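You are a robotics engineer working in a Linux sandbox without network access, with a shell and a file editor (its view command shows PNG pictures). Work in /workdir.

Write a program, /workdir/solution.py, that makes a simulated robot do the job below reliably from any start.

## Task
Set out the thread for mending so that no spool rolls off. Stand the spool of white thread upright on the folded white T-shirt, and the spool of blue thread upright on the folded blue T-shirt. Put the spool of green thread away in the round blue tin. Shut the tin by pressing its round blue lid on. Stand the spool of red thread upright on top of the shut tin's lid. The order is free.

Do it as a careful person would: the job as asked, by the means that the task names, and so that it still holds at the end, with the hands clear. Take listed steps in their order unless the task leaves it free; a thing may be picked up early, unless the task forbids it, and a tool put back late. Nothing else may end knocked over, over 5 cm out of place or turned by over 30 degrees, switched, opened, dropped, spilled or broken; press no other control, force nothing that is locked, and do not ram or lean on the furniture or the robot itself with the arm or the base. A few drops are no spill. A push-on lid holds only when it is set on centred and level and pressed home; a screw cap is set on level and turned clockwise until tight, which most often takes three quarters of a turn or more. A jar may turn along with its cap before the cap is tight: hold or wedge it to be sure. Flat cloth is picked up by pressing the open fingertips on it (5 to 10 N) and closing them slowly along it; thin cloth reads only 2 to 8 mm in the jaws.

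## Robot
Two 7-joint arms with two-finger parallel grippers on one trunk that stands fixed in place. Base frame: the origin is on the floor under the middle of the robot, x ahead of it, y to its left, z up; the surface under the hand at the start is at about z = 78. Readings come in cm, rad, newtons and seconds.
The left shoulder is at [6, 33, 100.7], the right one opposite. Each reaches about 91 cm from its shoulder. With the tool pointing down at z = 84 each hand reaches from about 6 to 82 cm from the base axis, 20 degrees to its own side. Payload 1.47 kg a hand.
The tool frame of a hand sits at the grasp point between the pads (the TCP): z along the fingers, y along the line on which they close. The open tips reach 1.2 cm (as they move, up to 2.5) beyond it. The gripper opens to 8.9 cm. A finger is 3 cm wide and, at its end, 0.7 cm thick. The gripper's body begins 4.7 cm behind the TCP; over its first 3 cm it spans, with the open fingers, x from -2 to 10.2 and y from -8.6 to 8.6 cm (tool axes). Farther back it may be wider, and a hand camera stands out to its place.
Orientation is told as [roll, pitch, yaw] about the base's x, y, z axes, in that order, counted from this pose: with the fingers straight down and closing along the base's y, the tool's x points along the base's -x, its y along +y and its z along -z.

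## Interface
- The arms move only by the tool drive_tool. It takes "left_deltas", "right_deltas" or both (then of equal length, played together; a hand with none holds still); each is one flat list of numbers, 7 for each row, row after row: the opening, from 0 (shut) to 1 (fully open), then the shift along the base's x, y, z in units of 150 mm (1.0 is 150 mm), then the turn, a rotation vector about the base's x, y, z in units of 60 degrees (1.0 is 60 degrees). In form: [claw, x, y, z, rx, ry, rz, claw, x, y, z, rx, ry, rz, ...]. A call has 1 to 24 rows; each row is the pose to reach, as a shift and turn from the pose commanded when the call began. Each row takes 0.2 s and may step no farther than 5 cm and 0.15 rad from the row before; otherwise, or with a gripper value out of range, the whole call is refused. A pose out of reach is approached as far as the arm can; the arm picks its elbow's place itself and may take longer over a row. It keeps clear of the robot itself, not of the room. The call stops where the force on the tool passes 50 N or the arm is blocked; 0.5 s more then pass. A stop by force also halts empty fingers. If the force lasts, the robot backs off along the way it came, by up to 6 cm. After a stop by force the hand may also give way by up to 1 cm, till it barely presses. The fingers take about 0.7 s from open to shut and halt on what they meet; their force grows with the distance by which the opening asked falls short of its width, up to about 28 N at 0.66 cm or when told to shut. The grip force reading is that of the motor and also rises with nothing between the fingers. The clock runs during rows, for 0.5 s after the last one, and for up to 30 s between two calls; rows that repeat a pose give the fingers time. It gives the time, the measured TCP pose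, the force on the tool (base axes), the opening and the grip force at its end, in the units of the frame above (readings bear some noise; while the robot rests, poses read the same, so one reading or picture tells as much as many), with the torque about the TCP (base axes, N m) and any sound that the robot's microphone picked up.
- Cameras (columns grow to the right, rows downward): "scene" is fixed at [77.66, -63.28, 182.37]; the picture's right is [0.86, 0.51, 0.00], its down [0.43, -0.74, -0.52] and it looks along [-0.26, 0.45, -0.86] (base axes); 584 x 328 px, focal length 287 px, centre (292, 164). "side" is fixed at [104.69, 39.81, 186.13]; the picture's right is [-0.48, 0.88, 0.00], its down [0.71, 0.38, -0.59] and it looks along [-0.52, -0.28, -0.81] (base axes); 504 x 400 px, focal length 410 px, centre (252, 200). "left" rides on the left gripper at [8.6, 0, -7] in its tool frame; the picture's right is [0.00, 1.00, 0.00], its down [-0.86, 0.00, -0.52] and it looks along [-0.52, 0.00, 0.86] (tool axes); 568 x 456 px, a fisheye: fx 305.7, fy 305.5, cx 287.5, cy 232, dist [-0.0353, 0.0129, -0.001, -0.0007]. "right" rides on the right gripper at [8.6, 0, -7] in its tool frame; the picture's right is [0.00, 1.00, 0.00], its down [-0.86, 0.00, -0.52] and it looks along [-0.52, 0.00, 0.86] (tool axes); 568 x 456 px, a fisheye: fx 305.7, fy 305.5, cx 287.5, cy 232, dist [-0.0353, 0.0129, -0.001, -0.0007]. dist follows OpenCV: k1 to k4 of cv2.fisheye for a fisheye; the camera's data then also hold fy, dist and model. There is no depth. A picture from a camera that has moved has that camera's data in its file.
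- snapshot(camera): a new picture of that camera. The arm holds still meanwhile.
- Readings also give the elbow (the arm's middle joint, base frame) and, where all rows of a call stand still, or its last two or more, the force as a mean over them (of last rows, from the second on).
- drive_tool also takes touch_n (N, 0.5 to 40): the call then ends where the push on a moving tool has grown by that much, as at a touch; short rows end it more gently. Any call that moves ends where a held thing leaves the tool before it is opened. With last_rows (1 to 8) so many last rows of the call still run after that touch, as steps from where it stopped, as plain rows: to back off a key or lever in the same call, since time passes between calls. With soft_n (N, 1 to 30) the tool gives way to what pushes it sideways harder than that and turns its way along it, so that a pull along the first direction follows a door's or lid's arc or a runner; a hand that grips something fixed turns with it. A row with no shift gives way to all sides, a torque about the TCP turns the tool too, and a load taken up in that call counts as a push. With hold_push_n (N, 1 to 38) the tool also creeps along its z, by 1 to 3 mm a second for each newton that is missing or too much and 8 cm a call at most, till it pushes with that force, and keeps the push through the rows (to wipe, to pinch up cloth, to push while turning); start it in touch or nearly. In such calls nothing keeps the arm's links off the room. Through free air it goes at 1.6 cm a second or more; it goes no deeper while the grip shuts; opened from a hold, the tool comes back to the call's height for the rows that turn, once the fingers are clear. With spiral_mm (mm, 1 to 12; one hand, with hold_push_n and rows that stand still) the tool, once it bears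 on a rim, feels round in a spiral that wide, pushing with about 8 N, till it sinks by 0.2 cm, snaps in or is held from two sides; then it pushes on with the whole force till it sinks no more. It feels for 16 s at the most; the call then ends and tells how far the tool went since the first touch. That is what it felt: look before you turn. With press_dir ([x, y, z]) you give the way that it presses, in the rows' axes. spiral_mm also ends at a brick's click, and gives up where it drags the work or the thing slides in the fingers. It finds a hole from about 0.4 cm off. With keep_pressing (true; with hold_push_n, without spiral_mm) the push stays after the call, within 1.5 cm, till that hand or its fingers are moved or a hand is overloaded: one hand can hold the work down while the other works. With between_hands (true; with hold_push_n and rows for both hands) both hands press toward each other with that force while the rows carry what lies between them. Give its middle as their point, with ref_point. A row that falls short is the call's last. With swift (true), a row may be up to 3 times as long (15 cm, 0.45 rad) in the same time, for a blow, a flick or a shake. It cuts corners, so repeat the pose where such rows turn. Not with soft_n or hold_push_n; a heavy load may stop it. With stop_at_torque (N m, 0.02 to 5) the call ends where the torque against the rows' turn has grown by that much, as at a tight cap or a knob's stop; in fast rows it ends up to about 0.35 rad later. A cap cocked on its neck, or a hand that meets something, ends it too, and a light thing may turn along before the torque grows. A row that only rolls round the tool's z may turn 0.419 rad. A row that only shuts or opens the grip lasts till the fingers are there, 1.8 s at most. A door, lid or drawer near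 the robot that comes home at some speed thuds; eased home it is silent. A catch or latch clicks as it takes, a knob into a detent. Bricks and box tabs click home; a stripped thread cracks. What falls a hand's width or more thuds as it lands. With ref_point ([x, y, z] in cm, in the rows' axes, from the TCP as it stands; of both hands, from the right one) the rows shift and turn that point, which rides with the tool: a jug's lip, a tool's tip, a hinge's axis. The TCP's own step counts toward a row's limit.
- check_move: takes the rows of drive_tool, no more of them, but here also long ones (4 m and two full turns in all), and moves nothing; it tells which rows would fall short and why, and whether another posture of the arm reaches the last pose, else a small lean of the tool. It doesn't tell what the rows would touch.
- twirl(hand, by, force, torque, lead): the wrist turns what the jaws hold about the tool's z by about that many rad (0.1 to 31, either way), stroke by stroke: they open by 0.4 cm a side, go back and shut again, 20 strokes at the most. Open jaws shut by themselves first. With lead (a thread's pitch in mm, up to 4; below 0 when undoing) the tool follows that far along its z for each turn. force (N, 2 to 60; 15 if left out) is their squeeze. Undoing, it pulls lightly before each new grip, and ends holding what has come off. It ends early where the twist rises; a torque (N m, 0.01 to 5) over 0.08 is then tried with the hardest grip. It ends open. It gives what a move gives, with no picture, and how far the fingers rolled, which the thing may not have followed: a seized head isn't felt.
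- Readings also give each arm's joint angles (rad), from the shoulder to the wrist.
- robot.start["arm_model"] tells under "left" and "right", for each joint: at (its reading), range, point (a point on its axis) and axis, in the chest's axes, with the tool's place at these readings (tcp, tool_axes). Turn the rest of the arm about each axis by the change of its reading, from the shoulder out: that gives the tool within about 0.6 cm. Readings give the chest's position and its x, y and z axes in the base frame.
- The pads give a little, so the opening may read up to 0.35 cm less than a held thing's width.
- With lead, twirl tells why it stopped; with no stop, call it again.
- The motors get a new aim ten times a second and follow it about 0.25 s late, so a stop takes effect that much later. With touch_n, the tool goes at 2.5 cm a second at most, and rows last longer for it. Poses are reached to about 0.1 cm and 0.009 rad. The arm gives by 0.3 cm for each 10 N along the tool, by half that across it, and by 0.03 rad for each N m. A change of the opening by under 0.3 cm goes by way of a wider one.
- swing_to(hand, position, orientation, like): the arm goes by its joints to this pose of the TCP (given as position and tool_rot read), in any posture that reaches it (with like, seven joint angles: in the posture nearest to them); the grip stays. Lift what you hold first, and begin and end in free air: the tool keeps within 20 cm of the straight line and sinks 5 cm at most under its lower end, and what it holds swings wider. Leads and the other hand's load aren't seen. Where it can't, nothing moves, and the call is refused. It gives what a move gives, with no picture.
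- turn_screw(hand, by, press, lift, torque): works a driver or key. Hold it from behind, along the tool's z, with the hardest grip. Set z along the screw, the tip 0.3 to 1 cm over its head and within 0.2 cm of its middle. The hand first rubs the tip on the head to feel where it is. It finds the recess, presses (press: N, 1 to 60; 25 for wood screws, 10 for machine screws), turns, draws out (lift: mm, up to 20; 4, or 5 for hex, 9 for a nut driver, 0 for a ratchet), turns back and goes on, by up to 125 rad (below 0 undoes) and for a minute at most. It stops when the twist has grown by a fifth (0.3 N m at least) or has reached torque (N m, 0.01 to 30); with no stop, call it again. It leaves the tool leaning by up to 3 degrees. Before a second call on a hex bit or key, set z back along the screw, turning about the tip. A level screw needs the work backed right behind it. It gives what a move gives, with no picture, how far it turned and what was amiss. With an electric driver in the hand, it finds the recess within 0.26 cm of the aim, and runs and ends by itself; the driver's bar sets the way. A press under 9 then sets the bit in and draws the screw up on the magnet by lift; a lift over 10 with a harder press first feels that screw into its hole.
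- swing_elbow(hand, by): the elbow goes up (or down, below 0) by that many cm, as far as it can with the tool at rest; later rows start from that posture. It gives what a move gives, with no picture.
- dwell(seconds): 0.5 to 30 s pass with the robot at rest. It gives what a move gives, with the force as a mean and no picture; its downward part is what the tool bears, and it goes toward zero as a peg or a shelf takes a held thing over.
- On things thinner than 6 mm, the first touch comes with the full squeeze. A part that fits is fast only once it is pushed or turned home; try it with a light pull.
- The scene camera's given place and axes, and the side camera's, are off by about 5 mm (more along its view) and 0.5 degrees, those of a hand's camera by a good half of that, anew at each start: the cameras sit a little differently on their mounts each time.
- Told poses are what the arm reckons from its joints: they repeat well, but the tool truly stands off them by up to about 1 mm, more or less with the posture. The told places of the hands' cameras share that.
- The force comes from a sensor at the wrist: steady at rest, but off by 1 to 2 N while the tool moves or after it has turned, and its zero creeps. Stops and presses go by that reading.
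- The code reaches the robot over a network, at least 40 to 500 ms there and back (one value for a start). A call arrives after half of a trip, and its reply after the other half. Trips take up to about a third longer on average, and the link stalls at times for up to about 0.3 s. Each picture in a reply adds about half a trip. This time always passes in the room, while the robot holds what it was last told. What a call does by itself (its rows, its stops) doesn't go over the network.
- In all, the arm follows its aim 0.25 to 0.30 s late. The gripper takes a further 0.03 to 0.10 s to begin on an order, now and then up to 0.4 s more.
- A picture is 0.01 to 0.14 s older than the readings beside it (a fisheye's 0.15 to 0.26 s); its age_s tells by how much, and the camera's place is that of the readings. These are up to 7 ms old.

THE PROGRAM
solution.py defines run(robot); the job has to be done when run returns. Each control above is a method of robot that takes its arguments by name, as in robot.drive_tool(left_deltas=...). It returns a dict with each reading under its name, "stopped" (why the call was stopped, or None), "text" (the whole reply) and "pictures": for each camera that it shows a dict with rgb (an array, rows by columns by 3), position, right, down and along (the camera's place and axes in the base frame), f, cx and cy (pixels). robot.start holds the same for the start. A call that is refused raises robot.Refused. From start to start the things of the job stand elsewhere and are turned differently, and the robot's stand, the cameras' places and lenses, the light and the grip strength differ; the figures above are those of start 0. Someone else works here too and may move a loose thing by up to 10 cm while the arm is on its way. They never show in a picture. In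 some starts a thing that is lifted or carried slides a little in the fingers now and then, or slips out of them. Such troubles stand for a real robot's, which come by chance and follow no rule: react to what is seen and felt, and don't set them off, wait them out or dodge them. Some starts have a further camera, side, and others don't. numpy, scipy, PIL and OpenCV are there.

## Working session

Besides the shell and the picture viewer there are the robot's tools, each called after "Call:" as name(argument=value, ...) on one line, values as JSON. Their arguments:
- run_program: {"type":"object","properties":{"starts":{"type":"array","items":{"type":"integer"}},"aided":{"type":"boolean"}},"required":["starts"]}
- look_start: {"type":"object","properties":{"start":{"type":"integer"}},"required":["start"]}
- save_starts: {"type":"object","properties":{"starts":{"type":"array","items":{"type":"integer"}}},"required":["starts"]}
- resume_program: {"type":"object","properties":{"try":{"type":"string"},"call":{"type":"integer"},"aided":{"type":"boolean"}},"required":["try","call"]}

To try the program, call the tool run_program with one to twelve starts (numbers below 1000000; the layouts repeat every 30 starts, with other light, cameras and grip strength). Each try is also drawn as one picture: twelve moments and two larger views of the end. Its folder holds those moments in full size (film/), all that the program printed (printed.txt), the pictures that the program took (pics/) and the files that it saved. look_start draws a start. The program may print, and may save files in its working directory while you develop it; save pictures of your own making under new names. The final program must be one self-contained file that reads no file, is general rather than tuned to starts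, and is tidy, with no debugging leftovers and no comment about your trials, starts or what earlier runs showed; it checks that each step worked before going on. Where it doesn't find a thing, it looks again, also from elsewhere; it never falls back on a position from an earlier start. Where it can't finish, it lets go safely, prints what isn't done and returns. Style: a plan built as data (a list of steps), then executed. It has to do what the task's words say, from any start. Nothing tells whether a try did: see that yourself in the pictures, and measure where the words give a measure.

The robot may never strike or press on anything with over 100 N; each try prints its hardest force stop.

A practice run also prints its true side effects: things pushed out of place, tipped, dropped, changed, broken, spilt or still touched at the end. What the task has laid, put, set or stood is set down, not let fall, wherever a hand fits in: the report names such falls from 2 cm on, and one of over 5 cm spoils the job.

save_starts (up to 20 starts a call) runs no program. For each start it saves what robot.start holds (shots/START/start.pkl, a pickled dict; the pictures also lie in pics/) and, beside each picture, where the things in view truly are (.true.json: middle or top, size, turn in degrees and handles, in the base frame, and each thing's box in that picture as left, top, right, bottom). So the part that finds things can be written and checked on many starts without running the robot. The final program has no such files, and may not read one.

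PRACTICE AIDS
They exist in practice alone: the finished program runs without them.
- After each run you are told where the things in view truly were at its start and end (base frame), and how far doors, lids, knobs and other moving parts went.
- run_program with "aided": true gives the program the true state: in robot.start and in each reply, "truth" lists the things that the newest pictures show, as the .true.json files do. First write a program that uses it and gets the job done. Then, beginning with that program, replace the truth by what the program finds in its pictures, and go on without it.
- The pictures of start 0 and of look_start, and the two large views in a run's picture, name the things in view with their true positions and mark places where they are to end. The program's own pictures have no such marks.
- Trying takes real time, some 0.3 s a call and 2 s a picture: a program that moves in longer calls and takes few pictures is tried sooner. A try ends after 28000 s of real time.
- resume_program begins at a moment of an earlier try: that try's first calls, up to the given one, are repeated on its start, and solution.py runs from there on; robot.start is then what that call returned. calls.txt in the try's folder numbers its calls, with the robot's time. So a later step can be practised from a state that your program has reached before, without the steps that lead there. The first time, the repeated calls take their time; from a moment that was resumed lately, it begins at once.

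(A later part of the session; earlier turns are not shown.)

View /workdir/v/a.png

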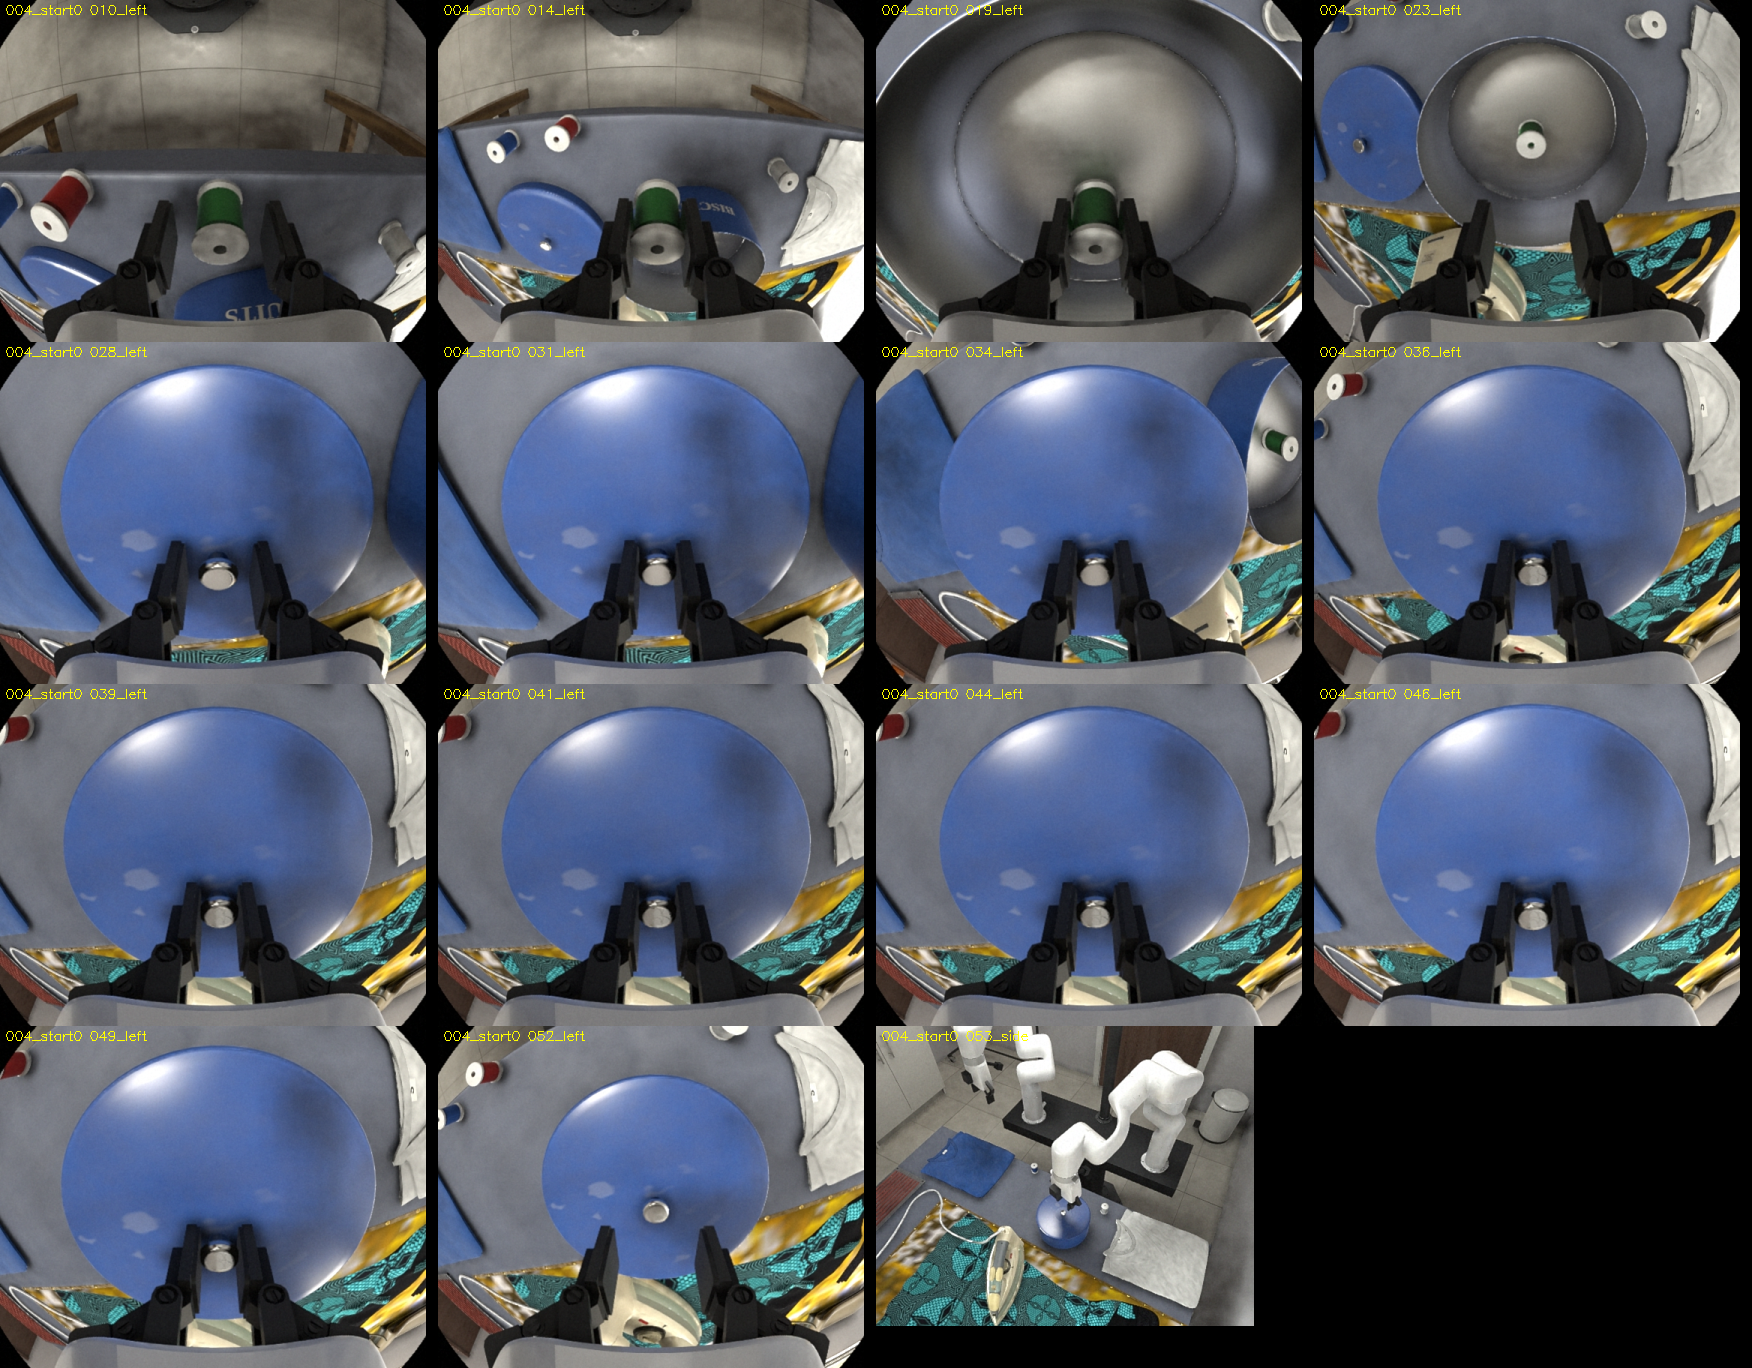

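```bash
cd /workdir; mkdir -p src; cat > src/a_head.py <<'E'
"""Sets out four spools of thread: two on folded shirts, one in a tin, one on the shut tin.

Lengths are in cm and angles in rad, in the robot's base frame unless named otherwise.
"""
from dataclasses import dataclass

import cv2
import numpy as np
from scipy import ndimage, optimize
from scipy.spatial.transform import Rotation

TABLE_Z = 78.0
WORK_AREA = ((22.0, 82.0), (-72.0, 72.0))
SPOOL_RADIUS, SPOOL_HEIGHT, THREAD_RADIUS = 1.4, 4.3, 1.2
SHIRT_HEIGHT = 2.0
TIN_RADIUS, TIN_HEIGHT, TIN_FLOOR = 9.75, 8.5, 0.4
LID_RADIUS, LID_HEIGHT, KNOB_RADIUS, KNOB_HEIGHT = 10.1, 1.65, 1.1, 1.75
RIM_Z = TABLE_Z + TIN_HEIGHT
SHUT_LID_Z = RIM_Z + 0.25

UP = np.array([0.0, 0.0, 1.0])
TOOL_DOWN = np.diag([-1.0, 1.0, -1.0])
FULL_WIDTH = 8.9


def unit(v):
    return v / np.maximum(np.linalg.norm(v, axis=-1, keepdims=True), 1e-9)


def at_height(xy, z):
    return np.array([xy[0], xy[1], z], float)


def apart(a, b):
    """The level distance between two places."""
    return float(np.hypot(a[0] - b[0], a[1] - b[1]))


def spokes(count):
    """Level unit vectors spread evenly round a circle."""
    angles = 2 * np.pi * np.arange(count) / count
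    return np.stack([np.cos(angles), np.sin(angles), np.zeros(count)], -1)


def tip_reach(width):
    """How far the fingertips stand beyond the TCP at this opening."""
    return 2.5 - 1.3 * (width / FULL_WIDTH) ** 3


E
cat > src/b_see.py <<'E'
# ---------------------------------------------------------------- seeing

class Grid:
    """A level raster over the table."""

    def __init__(self, cell, around=None, radius=0.0):
        spans = WORK_AREA if around is None else [(c - radius, c + radius) for c in around[:2]]
        self.cell = cell
        self.xy = np.stack(np.meshgrid(*(np.arange(a, b, cell) for a, b in spans), indexing="ij"), -1)

    def points(self, z):
        return np.dstack([self.xy, np.full(self.xy.shape[:2], z)])

    def distance(self, xy):
        return np.linalg.norm(self.xy - np.asarray(xy)[:2], axis=-1)

    def ring_mean(self, image, inner, outer, spoke=None, spread=0.0):
        """The image's mean over a ring, or over its sector about a spoke, round every cell."""
        steps = np.arange(-int(outer / self.cell), int(outer / self.cell) + 1) * self.cell
        dx, dy = np.meshgrid(steps, steps, indexing="ij")
        r = np.hypot(dx, dy)
        kernel = (r >= inner) & (r <= outer)
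        if spoke is not None:
            kernel &= dx * spoke[0] + dy * spoke[1] >= r * np.cos(spread)
        return cv2.filter2D(image.astype(np.float32), -1, (kernel / kernel.sum()).astype(np.float32))

    def peaks(self, score, least, spacing):
        """Places of the score's local maxima, the best first."""
        tops = (score >= least) & (score == ndimage.maximum_filter(score, int(spacing / self.cell)))
        return [(self.xy[i], float(score[i])) for i in sorted(zip(*np.nonzero(tops)), key=lambda i: -score[i])]


class View:
    """A picture from a hand's fisheye camera, with the hand's own parts masked."""

    def __init__(self, picture, tcp, rotation, width):
        self.rgb = cv2.GaussianBlur(np.asarray(picture["rgb"], np.float32), (0, 0), 0.7)
        self.origin = np.asarray(picture["position"], float)
        self.axes = np.array([picture[k] for k in ("right", "down", "along")], float)
        self.focal = np.array([picture["f"], picture.get("fy", picture["f"])])
        self.centre = np.array([picture["cx"], picture["cy"]])
        self.dist = np.asarray(picture["dist"], float)
        self.free = self.mask_hand(tcp, rotation, width)

    def mask_hand(self, tcp, rotation, width):
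        rows, columns = self.rgb.shape[:2]
        v, u = np.mgrid[:rows, :columns]
        free = (np.hypot(u - self.centre[0], v - self.centre[1]) < 1.02 * self.focal[0]).astype(np.uint8)
        free[int(0.89 * rows):] = 0
        inner, tip = width / 2 - 0.15, tip_reach(width) + 0.25
        finger = [(inner, tip), (inner + 1.1, tip), (inner + 2.0, -1.0), (inner, -3.0), (inner + 2.0, -3.0)]
        link = [(inner, -1.0), (inner + 2.0, -1.0), (inner + 4.5, -3.2), (inner + 4.5, -5.0), (inner, -5.0)]
        for outline in (finger, link):
            for side in (-1, 1):
                corners = np.array([(x, side * y, z) for x in (-1.7, 1.7) for y, z in outline])
                hull = cv2.convexHull(self.project(tcp + corners @ rotation.T).astype(np.int32))
                cv2.fillConvexPoly(free, hull, 0)
        return free

    def project(self, points):
        local = (points - self.origin) @ self.axes.T
        off_axis = np.maximum(np.hypot(local[..., 0], local[..., 1]), 1e-9)
        angle = np.minimum(np.arctan2(off_axis, local[..., 2]), 1.4)
        bent = angle * np.polyval([*self.dist[::-1], 1.0], angle ** 2)
        return local[..., :2] * (bent / off_axis)[..., None] * self.focal + self.centre

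    def sample(self, points):
        """The colours at an array of points, and which of the points are in sight."""
        pixels = self.project(points).astype(np.float32)
        flat = pixels.reshape(-1, pixels.shape[-2], 2)
        colours = cv2.remap(self.rgb, flat, None, cv2.INTER_LINEAR, borderMode=cv2.BORDER_REPLICATE)
        seen = cv2.remap(self.free, flat, None, cv2.INTER_NEAREST) > 0
        return colours.reshape(points.shape), seen.reshape(points.shape[:-1])


def tones(rgb):
    """Logarithmic colours, in which contrasts don't depend on the light's strength."""
    return np.log(rgb + 12.0)


def whiteness(rgb):
    return tones(rgb).min(-1)


def blueness(rgb):
    return (rgb[..., 2] - rgb[..., 0]) / (rgb[..., 2] + rgb[..., 0] + 12.0)


def find_circles(view, z, radius):
    """Rough centres of level circles of one radius, by the share of the outline that shows an edge."""
    grid = Grid(0.25)
    rgb, seen = view.sample(grid.points(z))
    smooth = cv2.GaussianBlur(tones(rgb), (0, 0), 0.8)
    along_x, along_y = np.gradient(smooth, axis=(0, 1))
    seen = ndimage.binary_erosion(seen, iterations=2)
    score = 0.0
    for spoke in spokes(24):
        across = np.linalg.norm(along_x * spoke[0] + along_y * spoke[1], axis=-1)
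        askew = np.linalg.norm(along_y * spoke[0] - along_x * spoke[1], axis=-1)
        edge = ndimage.maximum_filter(np.clip((across - 2 * askew) / 0.04, 0, 1), 3) * seen
        score = score + grid.ring_mean(edge, radius - 0.15, radius + 0.15, spoke, np.pi / 24) / 24
    return [at_height(xy, z) for xy, _ in grid.peaks(score, 0.35, 4.0)[:4]]


def fit_circle(view, centre, radius, rotation=np.eye(3)):
    """Fits a circle's centre and height to the edges near it; also gives the share of outline that agrees."""
    rays = spokes(180) @ rotation.T
    normal = rotation[:, 2]
    share = 0.0
    for band in (0.9, 0.45, 0.25):
        offsets = np.arange(-band, band + 1e-6, 0.025)
        rgb, seen = view.sample(centre + rays[:, None] * (radius + offsets)[None, :, None])
        pixel = np.linalg.norm(view.origin - centre) / view.focal[0] / 0.025
        slope = ndimage.gaussian_filter1d(tones(rgb), 0.6 * pixel, axis=1, order=1) * pixel
        energy = ndimage.gaussian_filter((slope ** 2).sum(-1), (0.7, pixel), mode=("wrap", "nearest"))
        usable = seen.all(1) & (energy.max(1) > 0.012 ** 2)
        if usable.sum() < 40:
            return centre, 0.0
        found = (radius + offsets[energy.argmax(1)])[usable]
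        terms = np.column_stack([spokes(180)[usable, :2], np.ones(usable.sum())])
        picks = np.random.default_rng(0).integers(len(found), size=(200, 3))
        trials = np.einsum("nij,nj->ni", np.linalg.pinv(terms[picks]), found[picks])
        tolerance = max(0.05, 0.03 * pixel)
        agree = np.abs(trials @ terms.T - found) < tolerance
        agree = agree[agree.sum(1).argmax()]
        dx, dy, size = np.linalg.lstsq(terms[agree], found[agree], rcond=None)[0]
        if abs(size - radius) > 1.5:
            return centre, 0.0
        centre = view.origin + (centre + rotation @ [dx, dy, 0.0] - view.origin) * radius / size
        share = agree.sum() / len(rays)
    return centre, share


def blue_share(view, centre, radius):
    rgb, seen = view.sample(centre + spokes(24)[None] * np.linspace(0.3, 0.9, 6)[:, None, None] * radius)
    return float(np.mean(blueness(rgb)[seen] > 0.27)) if seen.sum() > 30 else 0.5


def find_round(view, z, radius, blue):
    """The centre of the lid (blue inside) or of the open tin's rim (bare inside) near height z, or None."""
    fits = [fit_circle(view, rough, radius) for rough in find_circles(view, z, radius)]
    fits = [(c, share) for c, share in fits
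            if share > 0.35 and abs(c[2] - z) < 1.6 and (blue_share(view, c, radius) > 0.5) == blue]
    return max(fits, key=lambda fit: fit[1]) if fits else None


def find_flanges(view, z, around=None, radius=0.0):
    """Centres of the top flanges of standing spools: white discs with a darker hole, at height z."""
    grid = Grid(0.1, around, radius + 2.5) if around is not None else Grid(0.15)
    rgb, seen = view.sample(grid.points(z))
    white = whiteness(rgb)
    face = np.array([grid.ring_mean(white, 0.7, 1.15, spoke, np.pi / 12) for spoke in spokes(12)])
    beside = np.array([grid.ring_mean(white, 1.6, 1.95, spoke, np.pi / 12) for spoke in spokes(12)])
    dimmest = face.min(0)
    outline = np.sort(dimmest - beside, axis=0)[2:8].mean(0)
    hole = dimmest - grid.ring_mean(white, 0.0, 0.25)
    score = np.minimum(outline, 0.3 + 2 * hole) * (grid.ring_mean(seen, 0.0, 1.5) > 0.99)
    return [(at_height(xy, z), s) for xy, s in grid.peaks(score, 0.15, 2.5)]


def thread_colour(view, top):
    """The colour of the thread under a top flange, or None where the flange hides it."""
    sight = view.origin - top
    slant = np.hypot(*sight[:2]) / sight[2]
    if slant < 0.2:
        return None
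    near = unit(sight * [1, 1, 0])
    depths = np.linspace(min(0.8 + 0.35 / slant, 3.0), 3.5, 5)
    sides = np.array([np.cos(a) * near + np.sin(a) * np.cross(UP, near) for a in (-0.5, 0.0, 0.5)])
    rgb, seen = view.sample(top + THREAD_RADIUS * sides[None] - depths[:, None, None] * UP)
    face, _ = view.sample((top + 0.9 * spokes(12))[None])
    if seen.mean() < 0.6:
        return None
    return np.median(rgb[seen], axis=0) / np.median(face[0], axis=0)


E
cat > t_see.py <<'E'
import pickle,json,glob,time,sys,numpy as np
exec(open('src/a_head.py').read()+open('src/b_see.py').read())
def load(s):
    st=pickle.load(open(f'shots/{s}/start.pkl','rb')); th={}
    for f in glob.glob(f'shots/{s}/pics/*.true.json'):
        for t in json.load(open(f))['things']: th[(t['name'],tuple(t['centre']))]=t
    vs={h:View(st['pictures'][h],np.array(st[h+'_position']),Rotation.from_euler('xyz',st[h+'_tool_rot']).as_matrix()@TOOL_DOWN,st[h+'_width']) for h in('left','right')}
    return vs,list(th.values())
np.set_printoptions(precision=2,suppress=True)
if __name__=='__main__':
  for s in range(20):
    vs,th=load(s)
    lid=[t for t in th if t['name']=='lid'][0]['centre']; tin=[t for t in th if t['name']=='sewing tin'][0]['centre']
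    sp=[t['centre'] for t in th if t['name']=='thread spool']
    for h,v in vs.items():
        t0=time.time()
        l=find_round(v,79.5,LID_RADIUS,True); t=find_round(v,RIM_Z,TIN_RADIUS,False)
        f=find_flanges(v,82.3)
        good=[(min(apart(p,q) for q in sp),sc,p) for p,sc in f]
        print(s,h[0],'lid',l and (l[0]-[lid[0],lid[1],79.5]),l and round(l[1],2),'tin',t and (t[0]-[tin[0],tin[1],86.5]),t and round(t[1],2),'sp',' '.join('%.1f/%.2f'%g[:2] for g in good if g[0]<1.5),'| F',' '.join('%.2f@%d,%d'%(g[1],*g[2][:2]) for g in [g for g in good if g[0]>=1.5][:3]),'%.1fs'%(time.time()-t0))
E
python3 t_see.py
```

```text
0 l lid [ 0.51 -0.21 -0.85] 0.8 tin [ 0.06  0.12 -0.27] 1.0 sp 0.4/0.83 0.5/0.72 0.7/0.68 0.3/0.68 | F  2.0s
0 r lid [-0.41 -0.01 -0.41] 1.0 tin [ 25.69 -25.85   0.24] 0.98 sp 0.7/0.84 0.8/0.83 0.8/0.73 0.8/0.65 | F 0.18@77,33 0.17@75,-11 1.9s
1 l lid [ 0.27 -0.16 -1.11] 0.93 tin [-0.34  0.09 -0.17] 1.0 sp 0.8/0.95 0.5/0.79 0.8/0.77 0.3/0.65 | F 0.18@33,53 0.16@72,35 1.8s
1 r lid [ 0.61 -0.04 -0.8 ] 1.0 tin [ 16.13 -19.25  -1.13] 0.99 sp 0.1/0.89 0.3/0.85 0.3/0.80 0.4/0.68 | F 0.23@59,-46 0.16@73,32 0.15@32,14 1.8s
2 l lid [-1.22  0.14 -0.07] 0.92 tin [-0.41 -0.29 -0.93] 1.0 sp 0.9/0.80 0.7/0.70 0.7/0.61 0.6/0.60 | F  1.7s
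2 r lid [ 0.04  0.09 -0.34] 1.0 tin [ 17.06 -28.12  -0.68] 0.97 sp 0.3/0.86 0.3/0.83 0.3/0.66 0.6/0.37 | F 0.26@55,-9 0.19@68,1 0.18@61,27 1.7s
3 l lid [-0.08 -0.74 -0.7 ] 0.98 tin [14.23 13.37 -0.49] 1.0 sp 0.3/1.07 0.6/0.77 0.4/0.75 0.3/0.68 | F 0.30@77,35 0.16@63,22 1.7s
3 r lid [ 0.11 -0.26 -0.77] 1.0 tin [-0.38 -0.16 -0.32] 0.84 sp 0.5/0.77 0.4/0.64 0.3/0.64 0.4/0.46 | F 0.20@55,-9 0.17@22,-7 1.7s
4 l lid [-0.1  -0.45 -0.55] 1.0 tin [16.05  9.67  0.52] 1.0 sp 0.3/0.71 0.4/0.68 0.3/0.67 0.3/0.60 | F 0.28@72,35 0.18@33,52 0.15@56,52 1.7s
4 r lid [ 0.65 -0.47 -0.87] 1.0 tin [ 18.36 -28.12  -0.9 ] 0.97 sp 0.5/0.78 0.4/0.72 0.5/0.65 0.5/0.65 | F 0.19@73,33 0.17@75,-11 0.17@64,0 1.8s
5 l lid [ 1.2  -0.14 -0.59] 0.84 tin [ 0.66  0.16 -0.26] 1.0 sp 0.8/0.90 0.8/0.79 0.6/0.78 0.8/0.74 | F 0.22@78,35 0.20@56,31 0.15@77,28 1.7s
5 r lid [ 0.05  0.26 -1.11] 1.0 tin [ 25.61 -26.09  -0.16] 0.95 sp 0.4/0.83 0.6/0.75 0.6/0.74 0.8/0.60 | F 0.29@37,15 0.23@76,32 0.17@75,-11 1.6s
6 l lid [ 0.12 -0.69 -0.37] 0.79 tin [-0.36 -0.14 -0.03] 1.0 sp 0.4/0.99 0.4/0.78 0.5/0.73 0.3/0.70 | F 0.28@81,34 1.8s
6 r lid [ 0.57 -0.2  -0.9 ] 1.0 tin [ 13.67 -28.41   0.27] 1.0 sp 0.2/0.97 0.5/0.83 0.6/0.66 0.4/0.63 | F 0.18@78,-11 0.17@72,0 1.5s
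7 l lid [ 0.05 -0.82 -1.07] 0.92 tin [13.98 12.88 -0.15] 1.0 sp 0.6/0.88 0.5/0.81 0.4/0.74 0.5/0.61 | F 0.17@38,52 1.5s
7 r lid [ 0.68 -0.07 -0.7 ] 1.0 tin [ 15.21 -19.71  -1.41] 0.97 sp 0.3/0.97 0.2/0.85 0.4/0.74 0.3/0.60 | F 0.20@37,13 0.17@22,-10 0.16@78,-11 1.6s
8 l lid [ 0.32 -0.63 -0.13] 0.76 tin [-0.2  -0.2   0.38] 1.0 sp 0.5/0.98 0.3/0.91 0.0/0.75 0.5/0.69 | F 0.15@38,52 1.8s
8 r lid [ 0.63  0.06 -0.96] 1.0 tin [ 27.01 -28.58  -1.48] 0.92 sp 0.2/0.79 0.2/0.77 0.1/0.74 0.3/0.63 | F 0.20@39,16 1.7s
9 l lid [ 0.62 -0.35 -0.91] 0.87 tin [-0.12  0.06 -0.19] 1.0 sp 0.1/0.92 0.3/0.92 0.1/0.86 0.1/0.81 | F 0.19@37,52 1.8s
9 r lid [ 0.31 -0.03 -0.91] 1.0 tin [ 22.68 -25.29   1.44] 0.93 sp 0.2/0.92 0.3/0.86 0.2/0.77 0.4/0.61 | F 0.16@70,41 0.16@60,27 1.7s
10 l lid [ 0.85 -0.55 -0.37] 0.69 tin [15.45 13.66 -1.04] 0.98 sp 0.4/0.87 0.5/0.69 0.6/0.68 0.6/0.59 | F 0.16@38,48 0.16@77,30 1.5s
10 r lid [ 0.63 -0.15 -1.09] 1.0 tin [ 25.51 -28.62  -1.05] 0.97 sp 0.2/0.82 0.2/0.77 0.2/0.73 0.2/0.60 | F 0.18@67,1 1.6s
11 l lid None None tin [-0.32  0.02 -0.23] 1.0 sp 0.3/0.87 0.4/0.76 0.3/0.74 0.2/0.68 | F  1.6s
11 r lid [ 0.04  0.14 -0.84] 1.0 tin [ 13.61 -29.28   0.86] 0.96 sp 0.5/0.92 0.6/0.76 0.6/0.75 0.7/0.62 | F 0.18@38,16 0.17@22,-9 0.15@47,26 1.6s
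12 l lid [ 0.21 -0.44 -0.56] 0.76 tin [-13.83   1.22   0.97] 0.99 sp 0.2/0.92 0.1/0.80 0.2/0.73 0.1/0.67 | F  1.7s
12 r lid [ 0.17 -0.28 -0.99] 1.0 tin [ 18.75 -27.85  -0.73] 0.96 sp 0.6/0.82 0.5/0.82 0.5/0.73 0.5/0.71 | F 0.22@38,15 0.18@60,27 0.17@75,44 1.8s
13 l lid [ 0.45 -0.83 -0.77] 0.94 tin [15.68 10.65  0.6 ] 1.0 sp 0.2/0.71 0.3/0.69 0.1/0.66 0.2/0.54 | F 0.18@33,53 2.0s
13 r lid [ 0.33 -0.2  -0.73] 1.0 tin [ 16.53 -27.77  -0.19] 0.96 sp 0.1/0.78 0.2/0.78 0.1/0.72 0.1/0.68 | F 0.17@70,44 0.16@65,40 0.15@58,4 1.6s
14 l lid [ 0.16 -0.8  -0.32] 0.85 tin [-0.37 -0.37  0.37] 1.0 sp 0.3/0.87 0.3/0.86 0.4/0.67 0.6/0.64 | F 0.19@78,35 1.6s
14 r lid [ 0.31 -0.25 -1.37] 1.0 tin [ 13.01 -18.24   0.05] 0.93 sp 0.6/0.87 0.9/0.78 0.1/0.69 1.0/0.66 | F 0.16@69,39 0.15@67,1 1.7s
15 l lid [ 0.28 -0.59 -1.  ] 0.89 tin [23.64 12.3  -0.08] 1.0 sp 0.4/0.87 0.1/0.81 0.3/0.69 0.4/0.69 | F  1.5s
15 r lid None None tin [ 22.61 -28.75   0.32] 0.97 sp 0.2/0.80 0.2/0.79 0.2/0.72 0.2/0.71 | F 0.19@61,26 0.15@81,69 1.6s
16 l lid [ 0.25 -0.34 -0.84] 0.86 tin [-0.36 -0.15 -0.17] 1.0 sp 0.4/1.04 0.2/0.89 0.3/0.72 0.3/0.65 | F 0.17@58,33 0.16@57,28 0.15@35,32 1.6s
16 r lid [ 0.09  0.2  -0.02] 1.0 tin [ -2.44 -22.63   0.29] 0.85 sp 0.5/0.83 0.2/0.75 0.3/0.67 0.7/0.62 | F 0.22@50,-4 0.15@58,34 1.6s
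17 l lid [ 0.45 -0.84 -0.38] 0.93 tin [16.06 10.54  0.54] 0.96 sp 0.4/0.75 0.4/0.69 0.4/0.66 0.4/0.60 | F  1.6s
17 r lid [ 0.45  0.09 -0.96] 1.0 tin [ 17.39 -28.04  -0.66] 0.99 sp 0.1/0.76 0.1/0.74 0.1/0.74 0.2/0.60 | F 0.22@72,32 0.21@34,17 0.17@59,4 1.6s
18 l lid [-0.07 -0.33 -1.17] 1.0 tin [-0.63  0.08  0.1 ] 1.0 sp 0.8/0.90 0.7/0.74 0.4/0.73 0.6/0.70 | F 0.16@56,52 0.15@58,22 1.5s
18 r lid [ 0.58  0.39 -1.27] 1.0 tin [ 17.12 -16.65  -0.3 ] 0.99 sp 0.3/0.77 0.5/0.71 0.3/0.70 0.6/0.68 | F 0.23@33,16 0.16@56,27 0.16@70,45 1.6s
19 l lid [-0.78  0.53  0.18] 0.84 tin [-0.36 -0.32 -0.09] 1.0 sp 0.1/0.83 0.3/0.83 0.2/0.78 0.2/0.77 | F 0.16@38,57 0.15@63,27 1.7s
19 r lid [ 0.28  0.1  -0.56] 1.0 tin [ 17.49 -28.18  -0.79] 0.96 sp 0.1/0.89 0.1/0.80 0.0/0.75 0.1/0.68 | F 0.19@37,14 1.6s
```

```bash
cd /workdir; python3 - <<'E'
s=open('src/b_see.py').read()
a=s.index('def find_circles'); b=s.index('def find_flanges')
new='''def find_circles(view, z, radius):
    """Rough centres of level circles of one radius, by how well the edges follow their outline."""
    grid = Grid(0.25)
    rgb, seen = view.sample(grid.points(z))
    gx, gy = np.gradient(cv2.GaussianBlur(tones(rgb), (0, 0), 0.7), axis=(0, 1))
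    xx, yy, xy = (ndimage.gaussian_filter(product.sum(-1), 1.0) for product in (gx * gx, gy * gy, gx * gy))
    weight = ndimage.binary_erosion(seen, iterations=3) / (xx + yy + 0.025 ** 2)
    dx, dy, r = grid.offsets(radius + 0.4)
    ring = np.abs(r - radius) < 0.3
    score = (grid.mean(weight * (xx - yy), ring, (dx * dx - dy * dy) / radius ** 2)
             + grid.mean(weight * 2 * xy, ring, 2 * dx * dy / radius ** 2))
    return [(at_height(place, z), s) for place, s in grid.peaks(score, 0.2, 4.0)[:5]]


def fit_circle(view, centre, radius, skirt=0.0, rotation=np.eye(3)):
    """Fits the centre of a circle of known radius to the edges near it; also gives the share that agrees.

    A skirt hangs below the circle: where it faces the camera, its lower edge is the outline.
    """
    flat = spokes(180)
    rays = flat @ rotation.T
    share = 0.0
    for band in (1.0, 0.5, 0.4):
        offsets = np.arange(-band, band + 1e-6, 0.025)
        facing = rays @ (view.origin - centre) > radius
        base = centre - skirt * facing[:, None] * rotation[:, 2]
        rgb, seen = view.sample(base[:, None] + rays[:, None] * (radius + offsets)[None, :, None])
        pixel = np.linalg.norm(view.origin - centre) / view.focal[0] / 0.025
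        slope = ndimage.gaussian_filter1d(tones(rgb), 0.6 * pixel, axis=1, order=1) * pixel
        energy = ndimage.gaussian_filter((slope ** 2).sum(-1), (0.7, pixel), mode=("wrap", "nearest"))
        best = energy.argmax(1)
        usable = seen.all(1) & (energy.max(1) > 0.012 ** 2) & (best > 0) & (best < len(offsets) - 1)
        if usable.sum() < 40:
            return centre, 0.0
        found = (radius + offsets[best])[usable]
        terms = np.column_stack([flat[usable, :2], np.ones(usable.sum())])
        picks = np.random.default_rng(0).integers(len(found), size=(200, 3))
        trials = np.einsum("nij,nj->ni", np.linalg.pinv(terms[picks]), found[picks])
        agree = np.abs(trials @ terms.T - found) < max(0.06, 0.025 * pixel)
        agree = agree[agree.sum(1).argmax()]
        dx, dy, size = np.linalg.lstsq(terms[agree], found[agree], rcond=None)[0]
        if abs(size - radius) > 1.5:
            return centre, 0.0
        centre = view.origin + (centre + rotation @ [dx, dy, 0.0] - view.origin) * radius / size
        share = agree.mean() * usable.mean()
    return centre, share


def blue_share(view, points):
    """The share of these points that look blue, or None if few of them are in sight."""
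    if len(points) < 20:
        return None
    rgb, seen = view.sample(points[None])
    return float(np.mean(blueness(rgb)[seen] > 0.27)) if seen.sum() >= 20 else None


def disc_points(centre, radius):
    return (centre + spokes(24)[None] * np.linspace(0.3, 0.9, 6)[:, None, None] * radius).reshape(-1, 3)


def find_lid(view, z):
    """The middle of the lid's top, looked for near height z, with a score; or None."""
    for rough, score in find_circles(view, z - 0.4, LID_RADIUS):
        centre, share = fit_circle(view, rough + 0.4 * UP, LID_RADIUS, skirt=LID_HEIGHT)
        if share > 0.35 and abs(centre[2] - z) < 1.6 and (blue_share(view, disc_points(centre, LID_RADIUS)) or 0) > 0.6:
            return centre, score
    return None


def find_tin(view):
    """The middle of the open tin's rim, with a score; or None. The tin is blue outside and bare inside."""
    for rough, score in find_circles(view, RIM_Z, TIN_RADIUS):
        centre, share = fit_circle(view, rough, TIN_RADIUS)
        facing = spokes(48)[spokes(48) @ (view.origin - centre) > TIN_RADIUS + 3.0]
        wall = centre + TIN_RADIUS * facing[None] - np.arange(1.5, 7.0)[:, None, None] * UP
        outside = blue_share(view, wall.reshape(-1, 3))
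        inside = blue_share(view, disc_points(centre, TIN_RADIUS))
        if share > 0.35 and abs(centre[2] - RIM_Z) < 1.6 and inside is not None and inside < 0.15:
            if outside is None or outside > 0.6:
                return centre, score
    return None


'''
s=s[:a]+new+s[b:]
a=s.index('    def ring_mean'); b=s.index('    def peaks')
s=s[:a]+'''    def offsets(self, radius):
        steps = np.arange(-int(radius / self.cell), int(radius / self.cell) + 1) * self.cell
        dx, dy = np.meshgrid(steps, steps, indexing="ij")
        return dx, dy, np.hypot(dx, dy)

    @staticmethod
    def mean(image, window, weights=1.0):
        kernel = (window * weights / window.sum()).astype(np.float32)
        return cv2.filter2D(image.astype(np.float32), -1, kernel, borderType=cv2.BORDER_CONSTANT)

    def ring_mean(self, image, inner, outer, spoke=None, spread=0.0):
        """The image's mean over a ring, or over its sector about a spoke, round every cell."""
        dx, dy, r = self.offsets(outer)
        window = (r >= inner) & (r <= outer)
        if spoke is not None:
            window &= dx * spoke[0] + dy * spoke[1] >= r * np.cos(spread)
        return self.mean(image, window)

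'''+s[b:]
open('src/b_see.py','w').write(s)
s=open('t_see.py').read()
s=s.replace("l=find_round(v,79.5,LID_RADIUS,True); t=find_round(v,RIM_Z,TIN_RADIUS,False)","l=find_lid(v,79.6); t=find_tin(v)")
s=s.replace("""'sp',' '.join('%.1f/%.2f'%g[:2] for g in good if g[0]<1.5),'| F',' '.join('%.2f@%d,%d'%(g[1],*g[2][:2]) for g in [g for g in good if g[0]>=1.5][:3]),""","""*[thread_colour(v,g[2]) for g in sorted(good,key=lambda g:g[2][1]) if g[0]<1.5],""").replace(",'%.1fs'%(time.time()-t0)","")
open('t_see.py','w').write(s)
E
python3 t_see.py
```

```text
0 l lid [ 0.73 -0.56 -1.19] 0.64 tin [ 0.06  0.14 -0.27] 0.77 [0.11 0.18 0.34] [0.38 0.12 0.12] [0.18 0.28 0.18] [0.51 0.5  0.5 ]
0 r lid [ 0.37  0.12 -1.23] 0.89 tin [-0.88  0.    0.3 ] 0.66 [0.31 0.34 0.44] [0.47 0.24 0.23] [0.15 0.29 0.18] [0.59 0.59 0.59]
1 l lid [ 0.43 -0.32 -1.28] 0.72 tin None None [0.37 0.11 0.11] [0.1  0.17 0.3 ] [0.15 0.24 0.16] [0.6  0.59 0.58]
1 r lid [ 1.22  0.11 -1.42] 0.89 tin [ 0.34 -0.27 -0.18] 0.68 [0.38 0.25 0.25] [0.36 0.37 0.41] [0.19 0.29 0.2 ] [0.57 0.57 0.57]
2 l lid [-0.07 -0.75 -1.2 ] 0.78 tin None None [0.38 0.12 0.11] [0.15 0.2  0.35] [0.18 0.24 0.18] [0.55 0.55 0.55]
2 r lid [ 0.86  0.27 -1.23] 0.89 tin [-0.35  0.22  0.09] 0.67 [0.36 0.15 0.16] [0.31 0.33 0.41] [0.18 0.27 0.18] [0.57 0.57 0.57]
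3 l lid [-0.04 -0.89 -0.8 ] 0.74 tin [-0.42 -0.01 -0.13] 0.72 [0.09 0.16 0.32] [0.11 0.22 0.13] [0.29 0.14 0.14] [0.41 0.41 0.42]
3 r lid None None tin [-0.39 -0.23 -0.26] 0.68 [0.26 0.28 0.36] [0.29 0.35 0.29] [0.36 0.15 0.15] [0.62 0.62 0.61]
4 l lid [-0.11 -0.31 -0.46] 0.78 tin None None [0.11 0.18 0.34] [0.28 0.09 0.1 ] [0.14 0.23 0.16] [0.49 0.49 0.49]
4 r lid [ 0.62 -0.47 -0.84] 0.89 tin [ 0.24 -0.44 -0.19] 0.72 None None [0.27 0.35 0.28] [0.59 0.59 0.59]
5 l lid [ 1.36 -0.28 -0.74] 0.71 tin [0.47 0.01 0.02] 0.76 [0.11 0.19 0.35] [0.36 0.11 0.11] [0.14 0.24 0.15] [0.58 0.57 0.56]
5 r lid None None tin [-0.45  0.3  -0.66] 0.63 [0.26 0.33 0.46] [0.47 0.23 0.24] [0.18 0.33 0.22] [0.63 0.65 0.67]
6 l lid [ 1.29 -1.52 -0.85] 0.69 tin [-0.38 -0.15 -0.01] 0.82 [0.32 0.08 0.08] [0.11 0.18 0.35] [0.16 0.26 0.15] [0.5  0.5  0.51]
6 r lid [ 0.63 -0.16 -0.94] 0.9 tin None None [0.35 0.09 0.1 ] [0.11 0.17 0.34] [0.15 0.31 0.17] [0.52 0.53 0.53]
7 l lid [ 0.15 -0.96 -1.2 ] 0.72 tin None None [0.11 0.19 0.37] [0.43 0.11 0.1 ] [0.14 0.24 0.15] None
7 r lid [ 1.   -0.08  0.3 ] 0.87 tin [ 0.34 -0.21 -0.27] 0.47 [0.14 0.19 0.31] [0.35 0.15 0.14] [0.15 0.28 0.16] [0.64 0.63 0.62]
8 l lid [ 0.39 -0.66 -0.16] 0.65 tin [-0.21 -0.13  0.39] 0.86 [0.36 0.09 0.09] [0.11 0.19 0.36] [0.13 0.23 0.15] [0.56 0.56 0.58]
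8 r lid None None tin [ 0.03  0.11 -0.56] 0.68 [0.35 0.23 0.24] [0.33 0.36 0.44] [0.22 0.32 0.24] [0.63 0.64 0.64]
9 l lid None None tin [-0.16 -0.04 -0.07] 0.8 [0.12 0.19 0.33] [0.37 0.13 0.13] [0.17 0.26 0.18] [0.51 0.51 0.51]
9 r lid [ 0.34 -0.04 -0.94] 0.88 tin [-0.27  0.12 -0.46] 0.65 [0.2  0.25 0.37] [0.39 0.19 0.19] [0.21 0.34 0.22] [0.57 0.57 0.56]
10 l lid None None tin None None [0.12 0.19 0.35] [0.35 0.12 0.12] [0.16 0.24 0.16] [0.51 0.5  0.51]
10 r lid [ 0.68 -0.15 -1.15] 0.89 tin [ 0.17 -0.02 -0.7 ] 0.68 [0.26 0.29 0.37] [0.46 0.27 0.26] [0.26 0.34 0.26] [0.57 0.57 0.55]
11 l lid None None tin None None [0.12 0.19 0.34] [0.35 0.13 0.12] [0.17 0.26 0.17] [0.6  0.59 0.59]
11 r lid None None tin [-0.54 -0.02 -0.3 ] 0.58 [0.19 0.25 0.41] [0.48 0.15 0.15] [0.17 0.28 0.16] [0.66 0.66 0.66]
12 l lid [ 0.49 -0.87 -0.97] 0.64 tin [-0.06 -0.1  -0.43] 0.74 [0.12 0.19 0.36] [0.14 0.25 0.16] [0.32 0.16 0.16] [0.53 0.52 0.51]
12 r lid None None tin [-0.29 -0.18 -0.42] 0.63 [0.19 0.23 0.35] [0.14 0.26 0.16] [0.37 0.11 0.11] [0.57 0.56 0.56]
13 l lid [ 0.53 -0.97 -0.88] 0.72 tin None None [0.09 0.16 0.28] [0.37 0.35 0.35] [0.29 0.11 0.12] [0.23 0.29 0.23]
13 r lid [ 0.28 -0.19 -0.69] 0.9 tin [-0.05 -0.15 -0.16] 0.66 [0.39 0.42 0.49] [0.58 0.58 0.59] [0.4  0.13 0.14] [0.16 0.3  0.18]
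14 l lid None None tin [ 11.59 -40.05   0.26] 0.42 [0.09 0.15 0.29] [0.15 0.21 0.15] [0.33 0.19 0.19] [0.56 0.54 0.52]
14 r lid None None tin [ 0.25 -0.02 -1.27] 0.56 [0.16 0.2  0.32] [0.18 0.32 0.2 ] [0.41 0.12 0.13] [0.66 0.67 0.67]
15 l lid [ 0.29 -0.62 -1.01] 0.68 tin [-10.32   1.72  -1.06] 0.49 [0.12 0.19 0.35] [0.36 0.1  0.11] [0.43 0.42 0.43] [0.23 0.28 0.23]
15 r lid None None tin [ 0.18  0.   -0.47] 0.7 [0.26 0.29 0.38] [0.37 0.22 0.22] [0.51 0.51 0.51] [0.16 0.28 0.17]
16 l lid [ 0.33 -0.42 -0.93] 0.72 tin None None [0.09 0.16 0.31] [0.32 0.1  0.1 ] [0.13 0.19 0.14] [0.48 0.47 0.47]
16 r lid None None tin [-0.48  0.02  0.52] 0.66 None [0.36 0.22 0.22] [0.15 0.28 0.16] [0.55 0.54 0.54]
17 l lid [ 0.6  -1.19 -0.63] 0.7 tin None None [0.11 0.18 0.33] [0.13 0.24 0.15] [0.35 0.17 0.17] None
17 r lid None None tin [ 0.04 -0.02 -0.32] 0.72 None [0.33 0.39 0.33] [0.43 0.15 0.14] [0.62 0.61 0.58]
18 l lid [-0.   -0.42 -1.27] 0.82 tin None None [0.41 0.1  0.1 ] [0.1  0.17 0.34] [0.37 0.41 0.36] None
18 r lid None None tin [ 0.17  0.43 -0.5 ] 0.68 [0.38 0.22 0.22] None [0.17 0.33 0.18] [0.61 0.61 0.61]
19 l lid [ 0.52 -0.46 -0.89] 0.68 tin [-0.25 -0.38 -0.18] 0.78 [0.11 0.18 0.34] [0.37 0.12 0.12] [0.16 0.25 0.17] [0.49 0.48 0.48]
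19 r lid [ 0.99  0.25 -1.3 ] 0.86 tin [-0.17  0.04 -0.17] 0.68 [0.32 0.34 0.41] [0.46 0.32 0.32] [0.22 0.32 0.24] [0.55 0.55 0.56]
```

```bash
cd /workdir; cat > t2.py <<'E'
from t_see import *
ims=[]
for s,h in [(1,'left'),(2,'left'),(4,'left'),(7,'left'),(10,'left'),(6,'right')]:
    vs,th=load(s); v=vs[h]
    tin=[t for t in th if t['name']=='sewing tin'][0]['centre']
    for rough,score in find_circles(v,RIM_Z,TIN_RADIUS)[:2]:
        c,share=fit_circle(v,rough,TIN_RADIUS)
        facing = spokes(48)[spokes(48) @ (v.origin - c) > TIN_RADIUS + 3.0]
        wall = c + TIN_RADIUS * facing[None] - np.arange(1.5, 7.0)[:, None, None] * UP
        print(s,h,rough-tin,round(score,2),c-tin,round(share,2),blue_share(v,wall.reshape(-1,3)),blue_share(v,disc_points(c,TIN_RADIUS)))
    im=v.rgb[:,:,::-1].copy(); im[v.free==0]=im[v.free==0]*0.5+[0,0,100]
    b=np.clip(blueness(v.rgb)*400,0,255); ims.append(np.vstack([im,np.dstack([b,b,b])]))
cv2.imwrite('v/a.png',cv2.resize(np.hstack(ims[:4]).astype(np.uint8),None,fx=.75,fy=.75,interpolation=cv2.INTER_AREA))
import os
for f,z,R,sk in [('002_start0/pics/003_right',79.6,10.1,1.65),('002_start0/pics/006_right',79.6,10.1,1.65),('004_start0/pics/028_left',79.6,10.1,1.65),('002_start0/pics/015_right',86.5,9.75,0),('004_start0/pics/023_left',86.5,9.75,0),('004_start0/pics/019_left',86.5,9.75,0),('004_start0/pics/052_left',86.7,10.1,1.65)]:
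    p=json.load(open('runs/'+f+'.json')); p['rgb']=cv2.imread('runs/'+f+'.png')[:,:,::-1]
    A=np.array([p['right'],p['down'],p['along']]); Rt=A.T@np.array([[0,1,0],[-.857,0,-.516],[-.516,0,.857]])
    v=View(p,np.array(p['position'])-Rt@[8.6,0,-7],Rt,8.8 if 'right' in f else 4)
    c0=np.array([56,-9.5 if z<80 else 12.5,z]); c,sh=fit_circle(v,c0,R,sk); k=(v.origin[2]-z)/(v.origin[2]-c[2])
    print(f,c-c0,sh,'radius at true z',R*k,v.origin+(c-v.origin)*k-c0,v.origin[2]-z)
E
python3 t2.py
```

```text
1 left [-0.75  0.25  4.3 ] 0.79 [-0.34  0.08  4.1 ] 0.92 0.46078431372549017 0.0
1 left [ -4.  -15.    4.3] 0.5 [ -3.25 -15.77   4.15] 0.62 0.0 0.7518248175182481
2 left [-1.25  0.    4.3 ] 0.74 [-0.4  -0.25  3.32] 0.89 0.4803921568627451 0.0
2 left [ -5.25 -17.     4.3 ] 0.56 [ -3.9  -17.64   3.47] 0.79 0.0 0.8
4 left [-0.75  0.25  4.3 ] 0.78 [-0.6   0.21  4.79] 0.72 0.2564102564102564 0.0
4 left [ -3.75 -14.25   4.3 ] 0.48 [ -2.52 -15.89   3.16] 0.65 0.0 0.7986111111111112
7 left [-0.75  0.25  4.3 ] 0.69 [-0.31 -0.04  3.97] 0.74 0.4583333333333333 0.0
7 left [ -4.75 -13.75   4.3 ] 0.44 [ -3.65 -15.93   2.59] 0.61 0.009259259259259259 0.8201438848920863
10 left [ 0.25 -0.25  4.3 ] 0.69 [ 0.23 -0.2   4.52] 0.74 0.5196078431372549 0.0
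10 left [-4.    2.25  4.3 ] 0.5 [-2.71  1.18  2.62] 0.6 0.0 0.1111111111111111
6 right [ -4.75 -21.5    4.3 ] 0.47 [ -4.75 -21.5    4.3 ] 0.0 0.058823529411764705 0.6527777777777778
6 right [ -7.75 -24.75   4.3 ] 0.47 [ -7.49 -24.96   4.81] 0.46 0.0 0.6666666666666666
002_start0/pics/003_right [-0.65  0.01 -0.05] 0.95 radius at true z 10.080631276709278 [-0.66  0.01  0.  ] 27.400000000000006
002_start0/pics/006_right [-0.68 -0.    0.23] 0.6666666666666667 radius at true z 10.251683688948287 [-0.56 -0.    0.  ] 15.430000000000007
004_start0/pics/028_left [ 0.26  0.2  -0.51] 0.6 radius at true z 9.587705190590512 [-0.17  0.32  0.  ] 9.580000000000013
002_start0/pics/015_right [-0.8   0.03  0.33] 0.8055555555555556 radius at true z 9.910951424084516 [-0.66  0.03  0.  ] 20.53
004_start0/pics/023_left [ 0.15  0.26 -0.47] 0.7277777777777779 radius at true z 9.462209195717485 [-0.11  0.26  0.  ] 15.549999999999997
004_start0/pics/019_left [0. 0. 0.] 0.0 radius at true z 9.75 [0. 0. 0.] 3.1700000000000017
004_start0/pics/052_left [ 0.89  0.09 -0.58] 0.5333333333333333 radius at true z 9.740790105106862 [0.55 0.19 0.  ] 15.759999999999991
```

View /workdir/v/a.png

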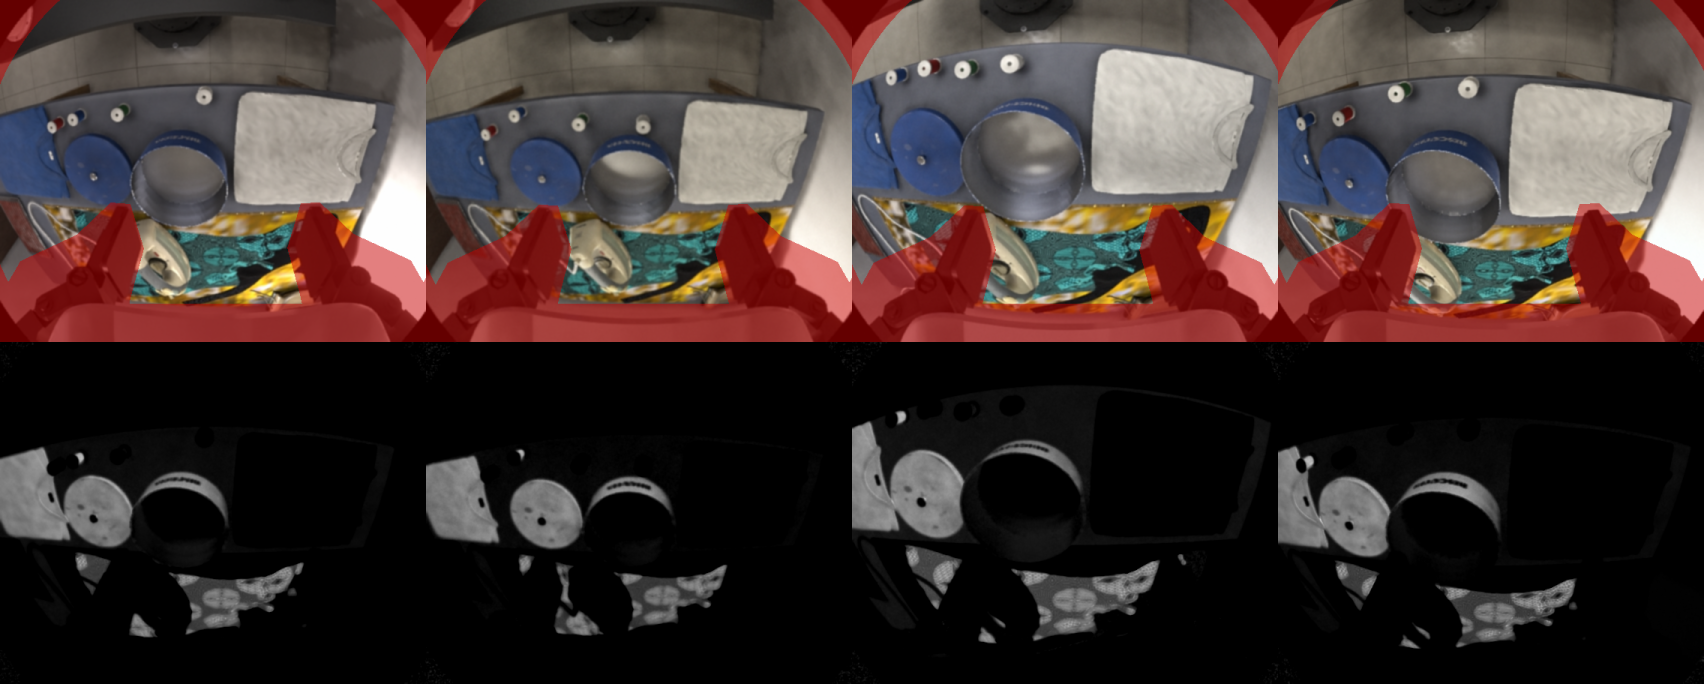

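```bash
cd /workdir; cat > t3.py <<'E'
from t_see import *
# finger silhouettes reprojected on the tool plane x=1.5
ims=[]
for s in range(10):
    st=pickle.load(open(f'shots/{s}/start.pkl','rb')); vs,th=load(s); row=[]
    for h in ('left','right'):
        v=vs[h]; R=Rotation.from_euler('xyz',st[h+'_tool_rot']).as_matrix()@TOOL_DOWN; p=np.array(st[h+'_position'])
        z,y=np.meshgrid(np.arange(2.5,-3,-0.025),np.arange(-8,8,0.025),indexing='ij')
        rgb,_=v.sample(p+np.dstack([np.full_like(y,1.5),y,z])@R.T)
        im=(255*(rgb[:,:,::-1]/255)**0.6).astype(np.uint8).copy()
        for yy in (-5.14,-4.44,4.44,5.14): cv2.line(im,(int((yy+8)*40),0),(int((yy+8)*40),220),(0,0,255))
        cv2.line(im,(0,52),(640,52),(0,0,255))
        row.append(im)
        if s<4: print(s,h,np.round((v.origin-p)@R,2),v.focal,v.centre,st[h+'_width'])
    ims.append(np.hstack(row))
cv2.imwrite('v/a.png',np.vstack(ims[:6]))
E
python3 t3.py
```

```text
0 left [ 8.57  0.08 -7.02] [305.7 305.5] [287.5 232. ] 8.88
0 right [ 8.75  0.09 -7.  ] [305.7 305.5] [287.5 232. ] 8.88
1 left [ 8.58  0.01 -7.01] [305.7 305.5] [287.5 232. ] 8.88
1 right [ 8.62  0.14 -7.03] [305.7 305.5] [287.5 232. ] 8.88
2 left [ 8.65 -0.08 -6.99] [305.7 305.5] [287.5 232. ] 8.88
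2 right [ 8.51 -0.07 -7.04] [305.7 305.5] [287.5 232. ] 8.88
3 left [ 8.68  0.02 -7.04] [305.7 305.5] [287.5 232. ] 8.88
3 right [ 8.68 -0.1  -6.98] [305.7 305.5] [287.5 232. ] 8.88
```

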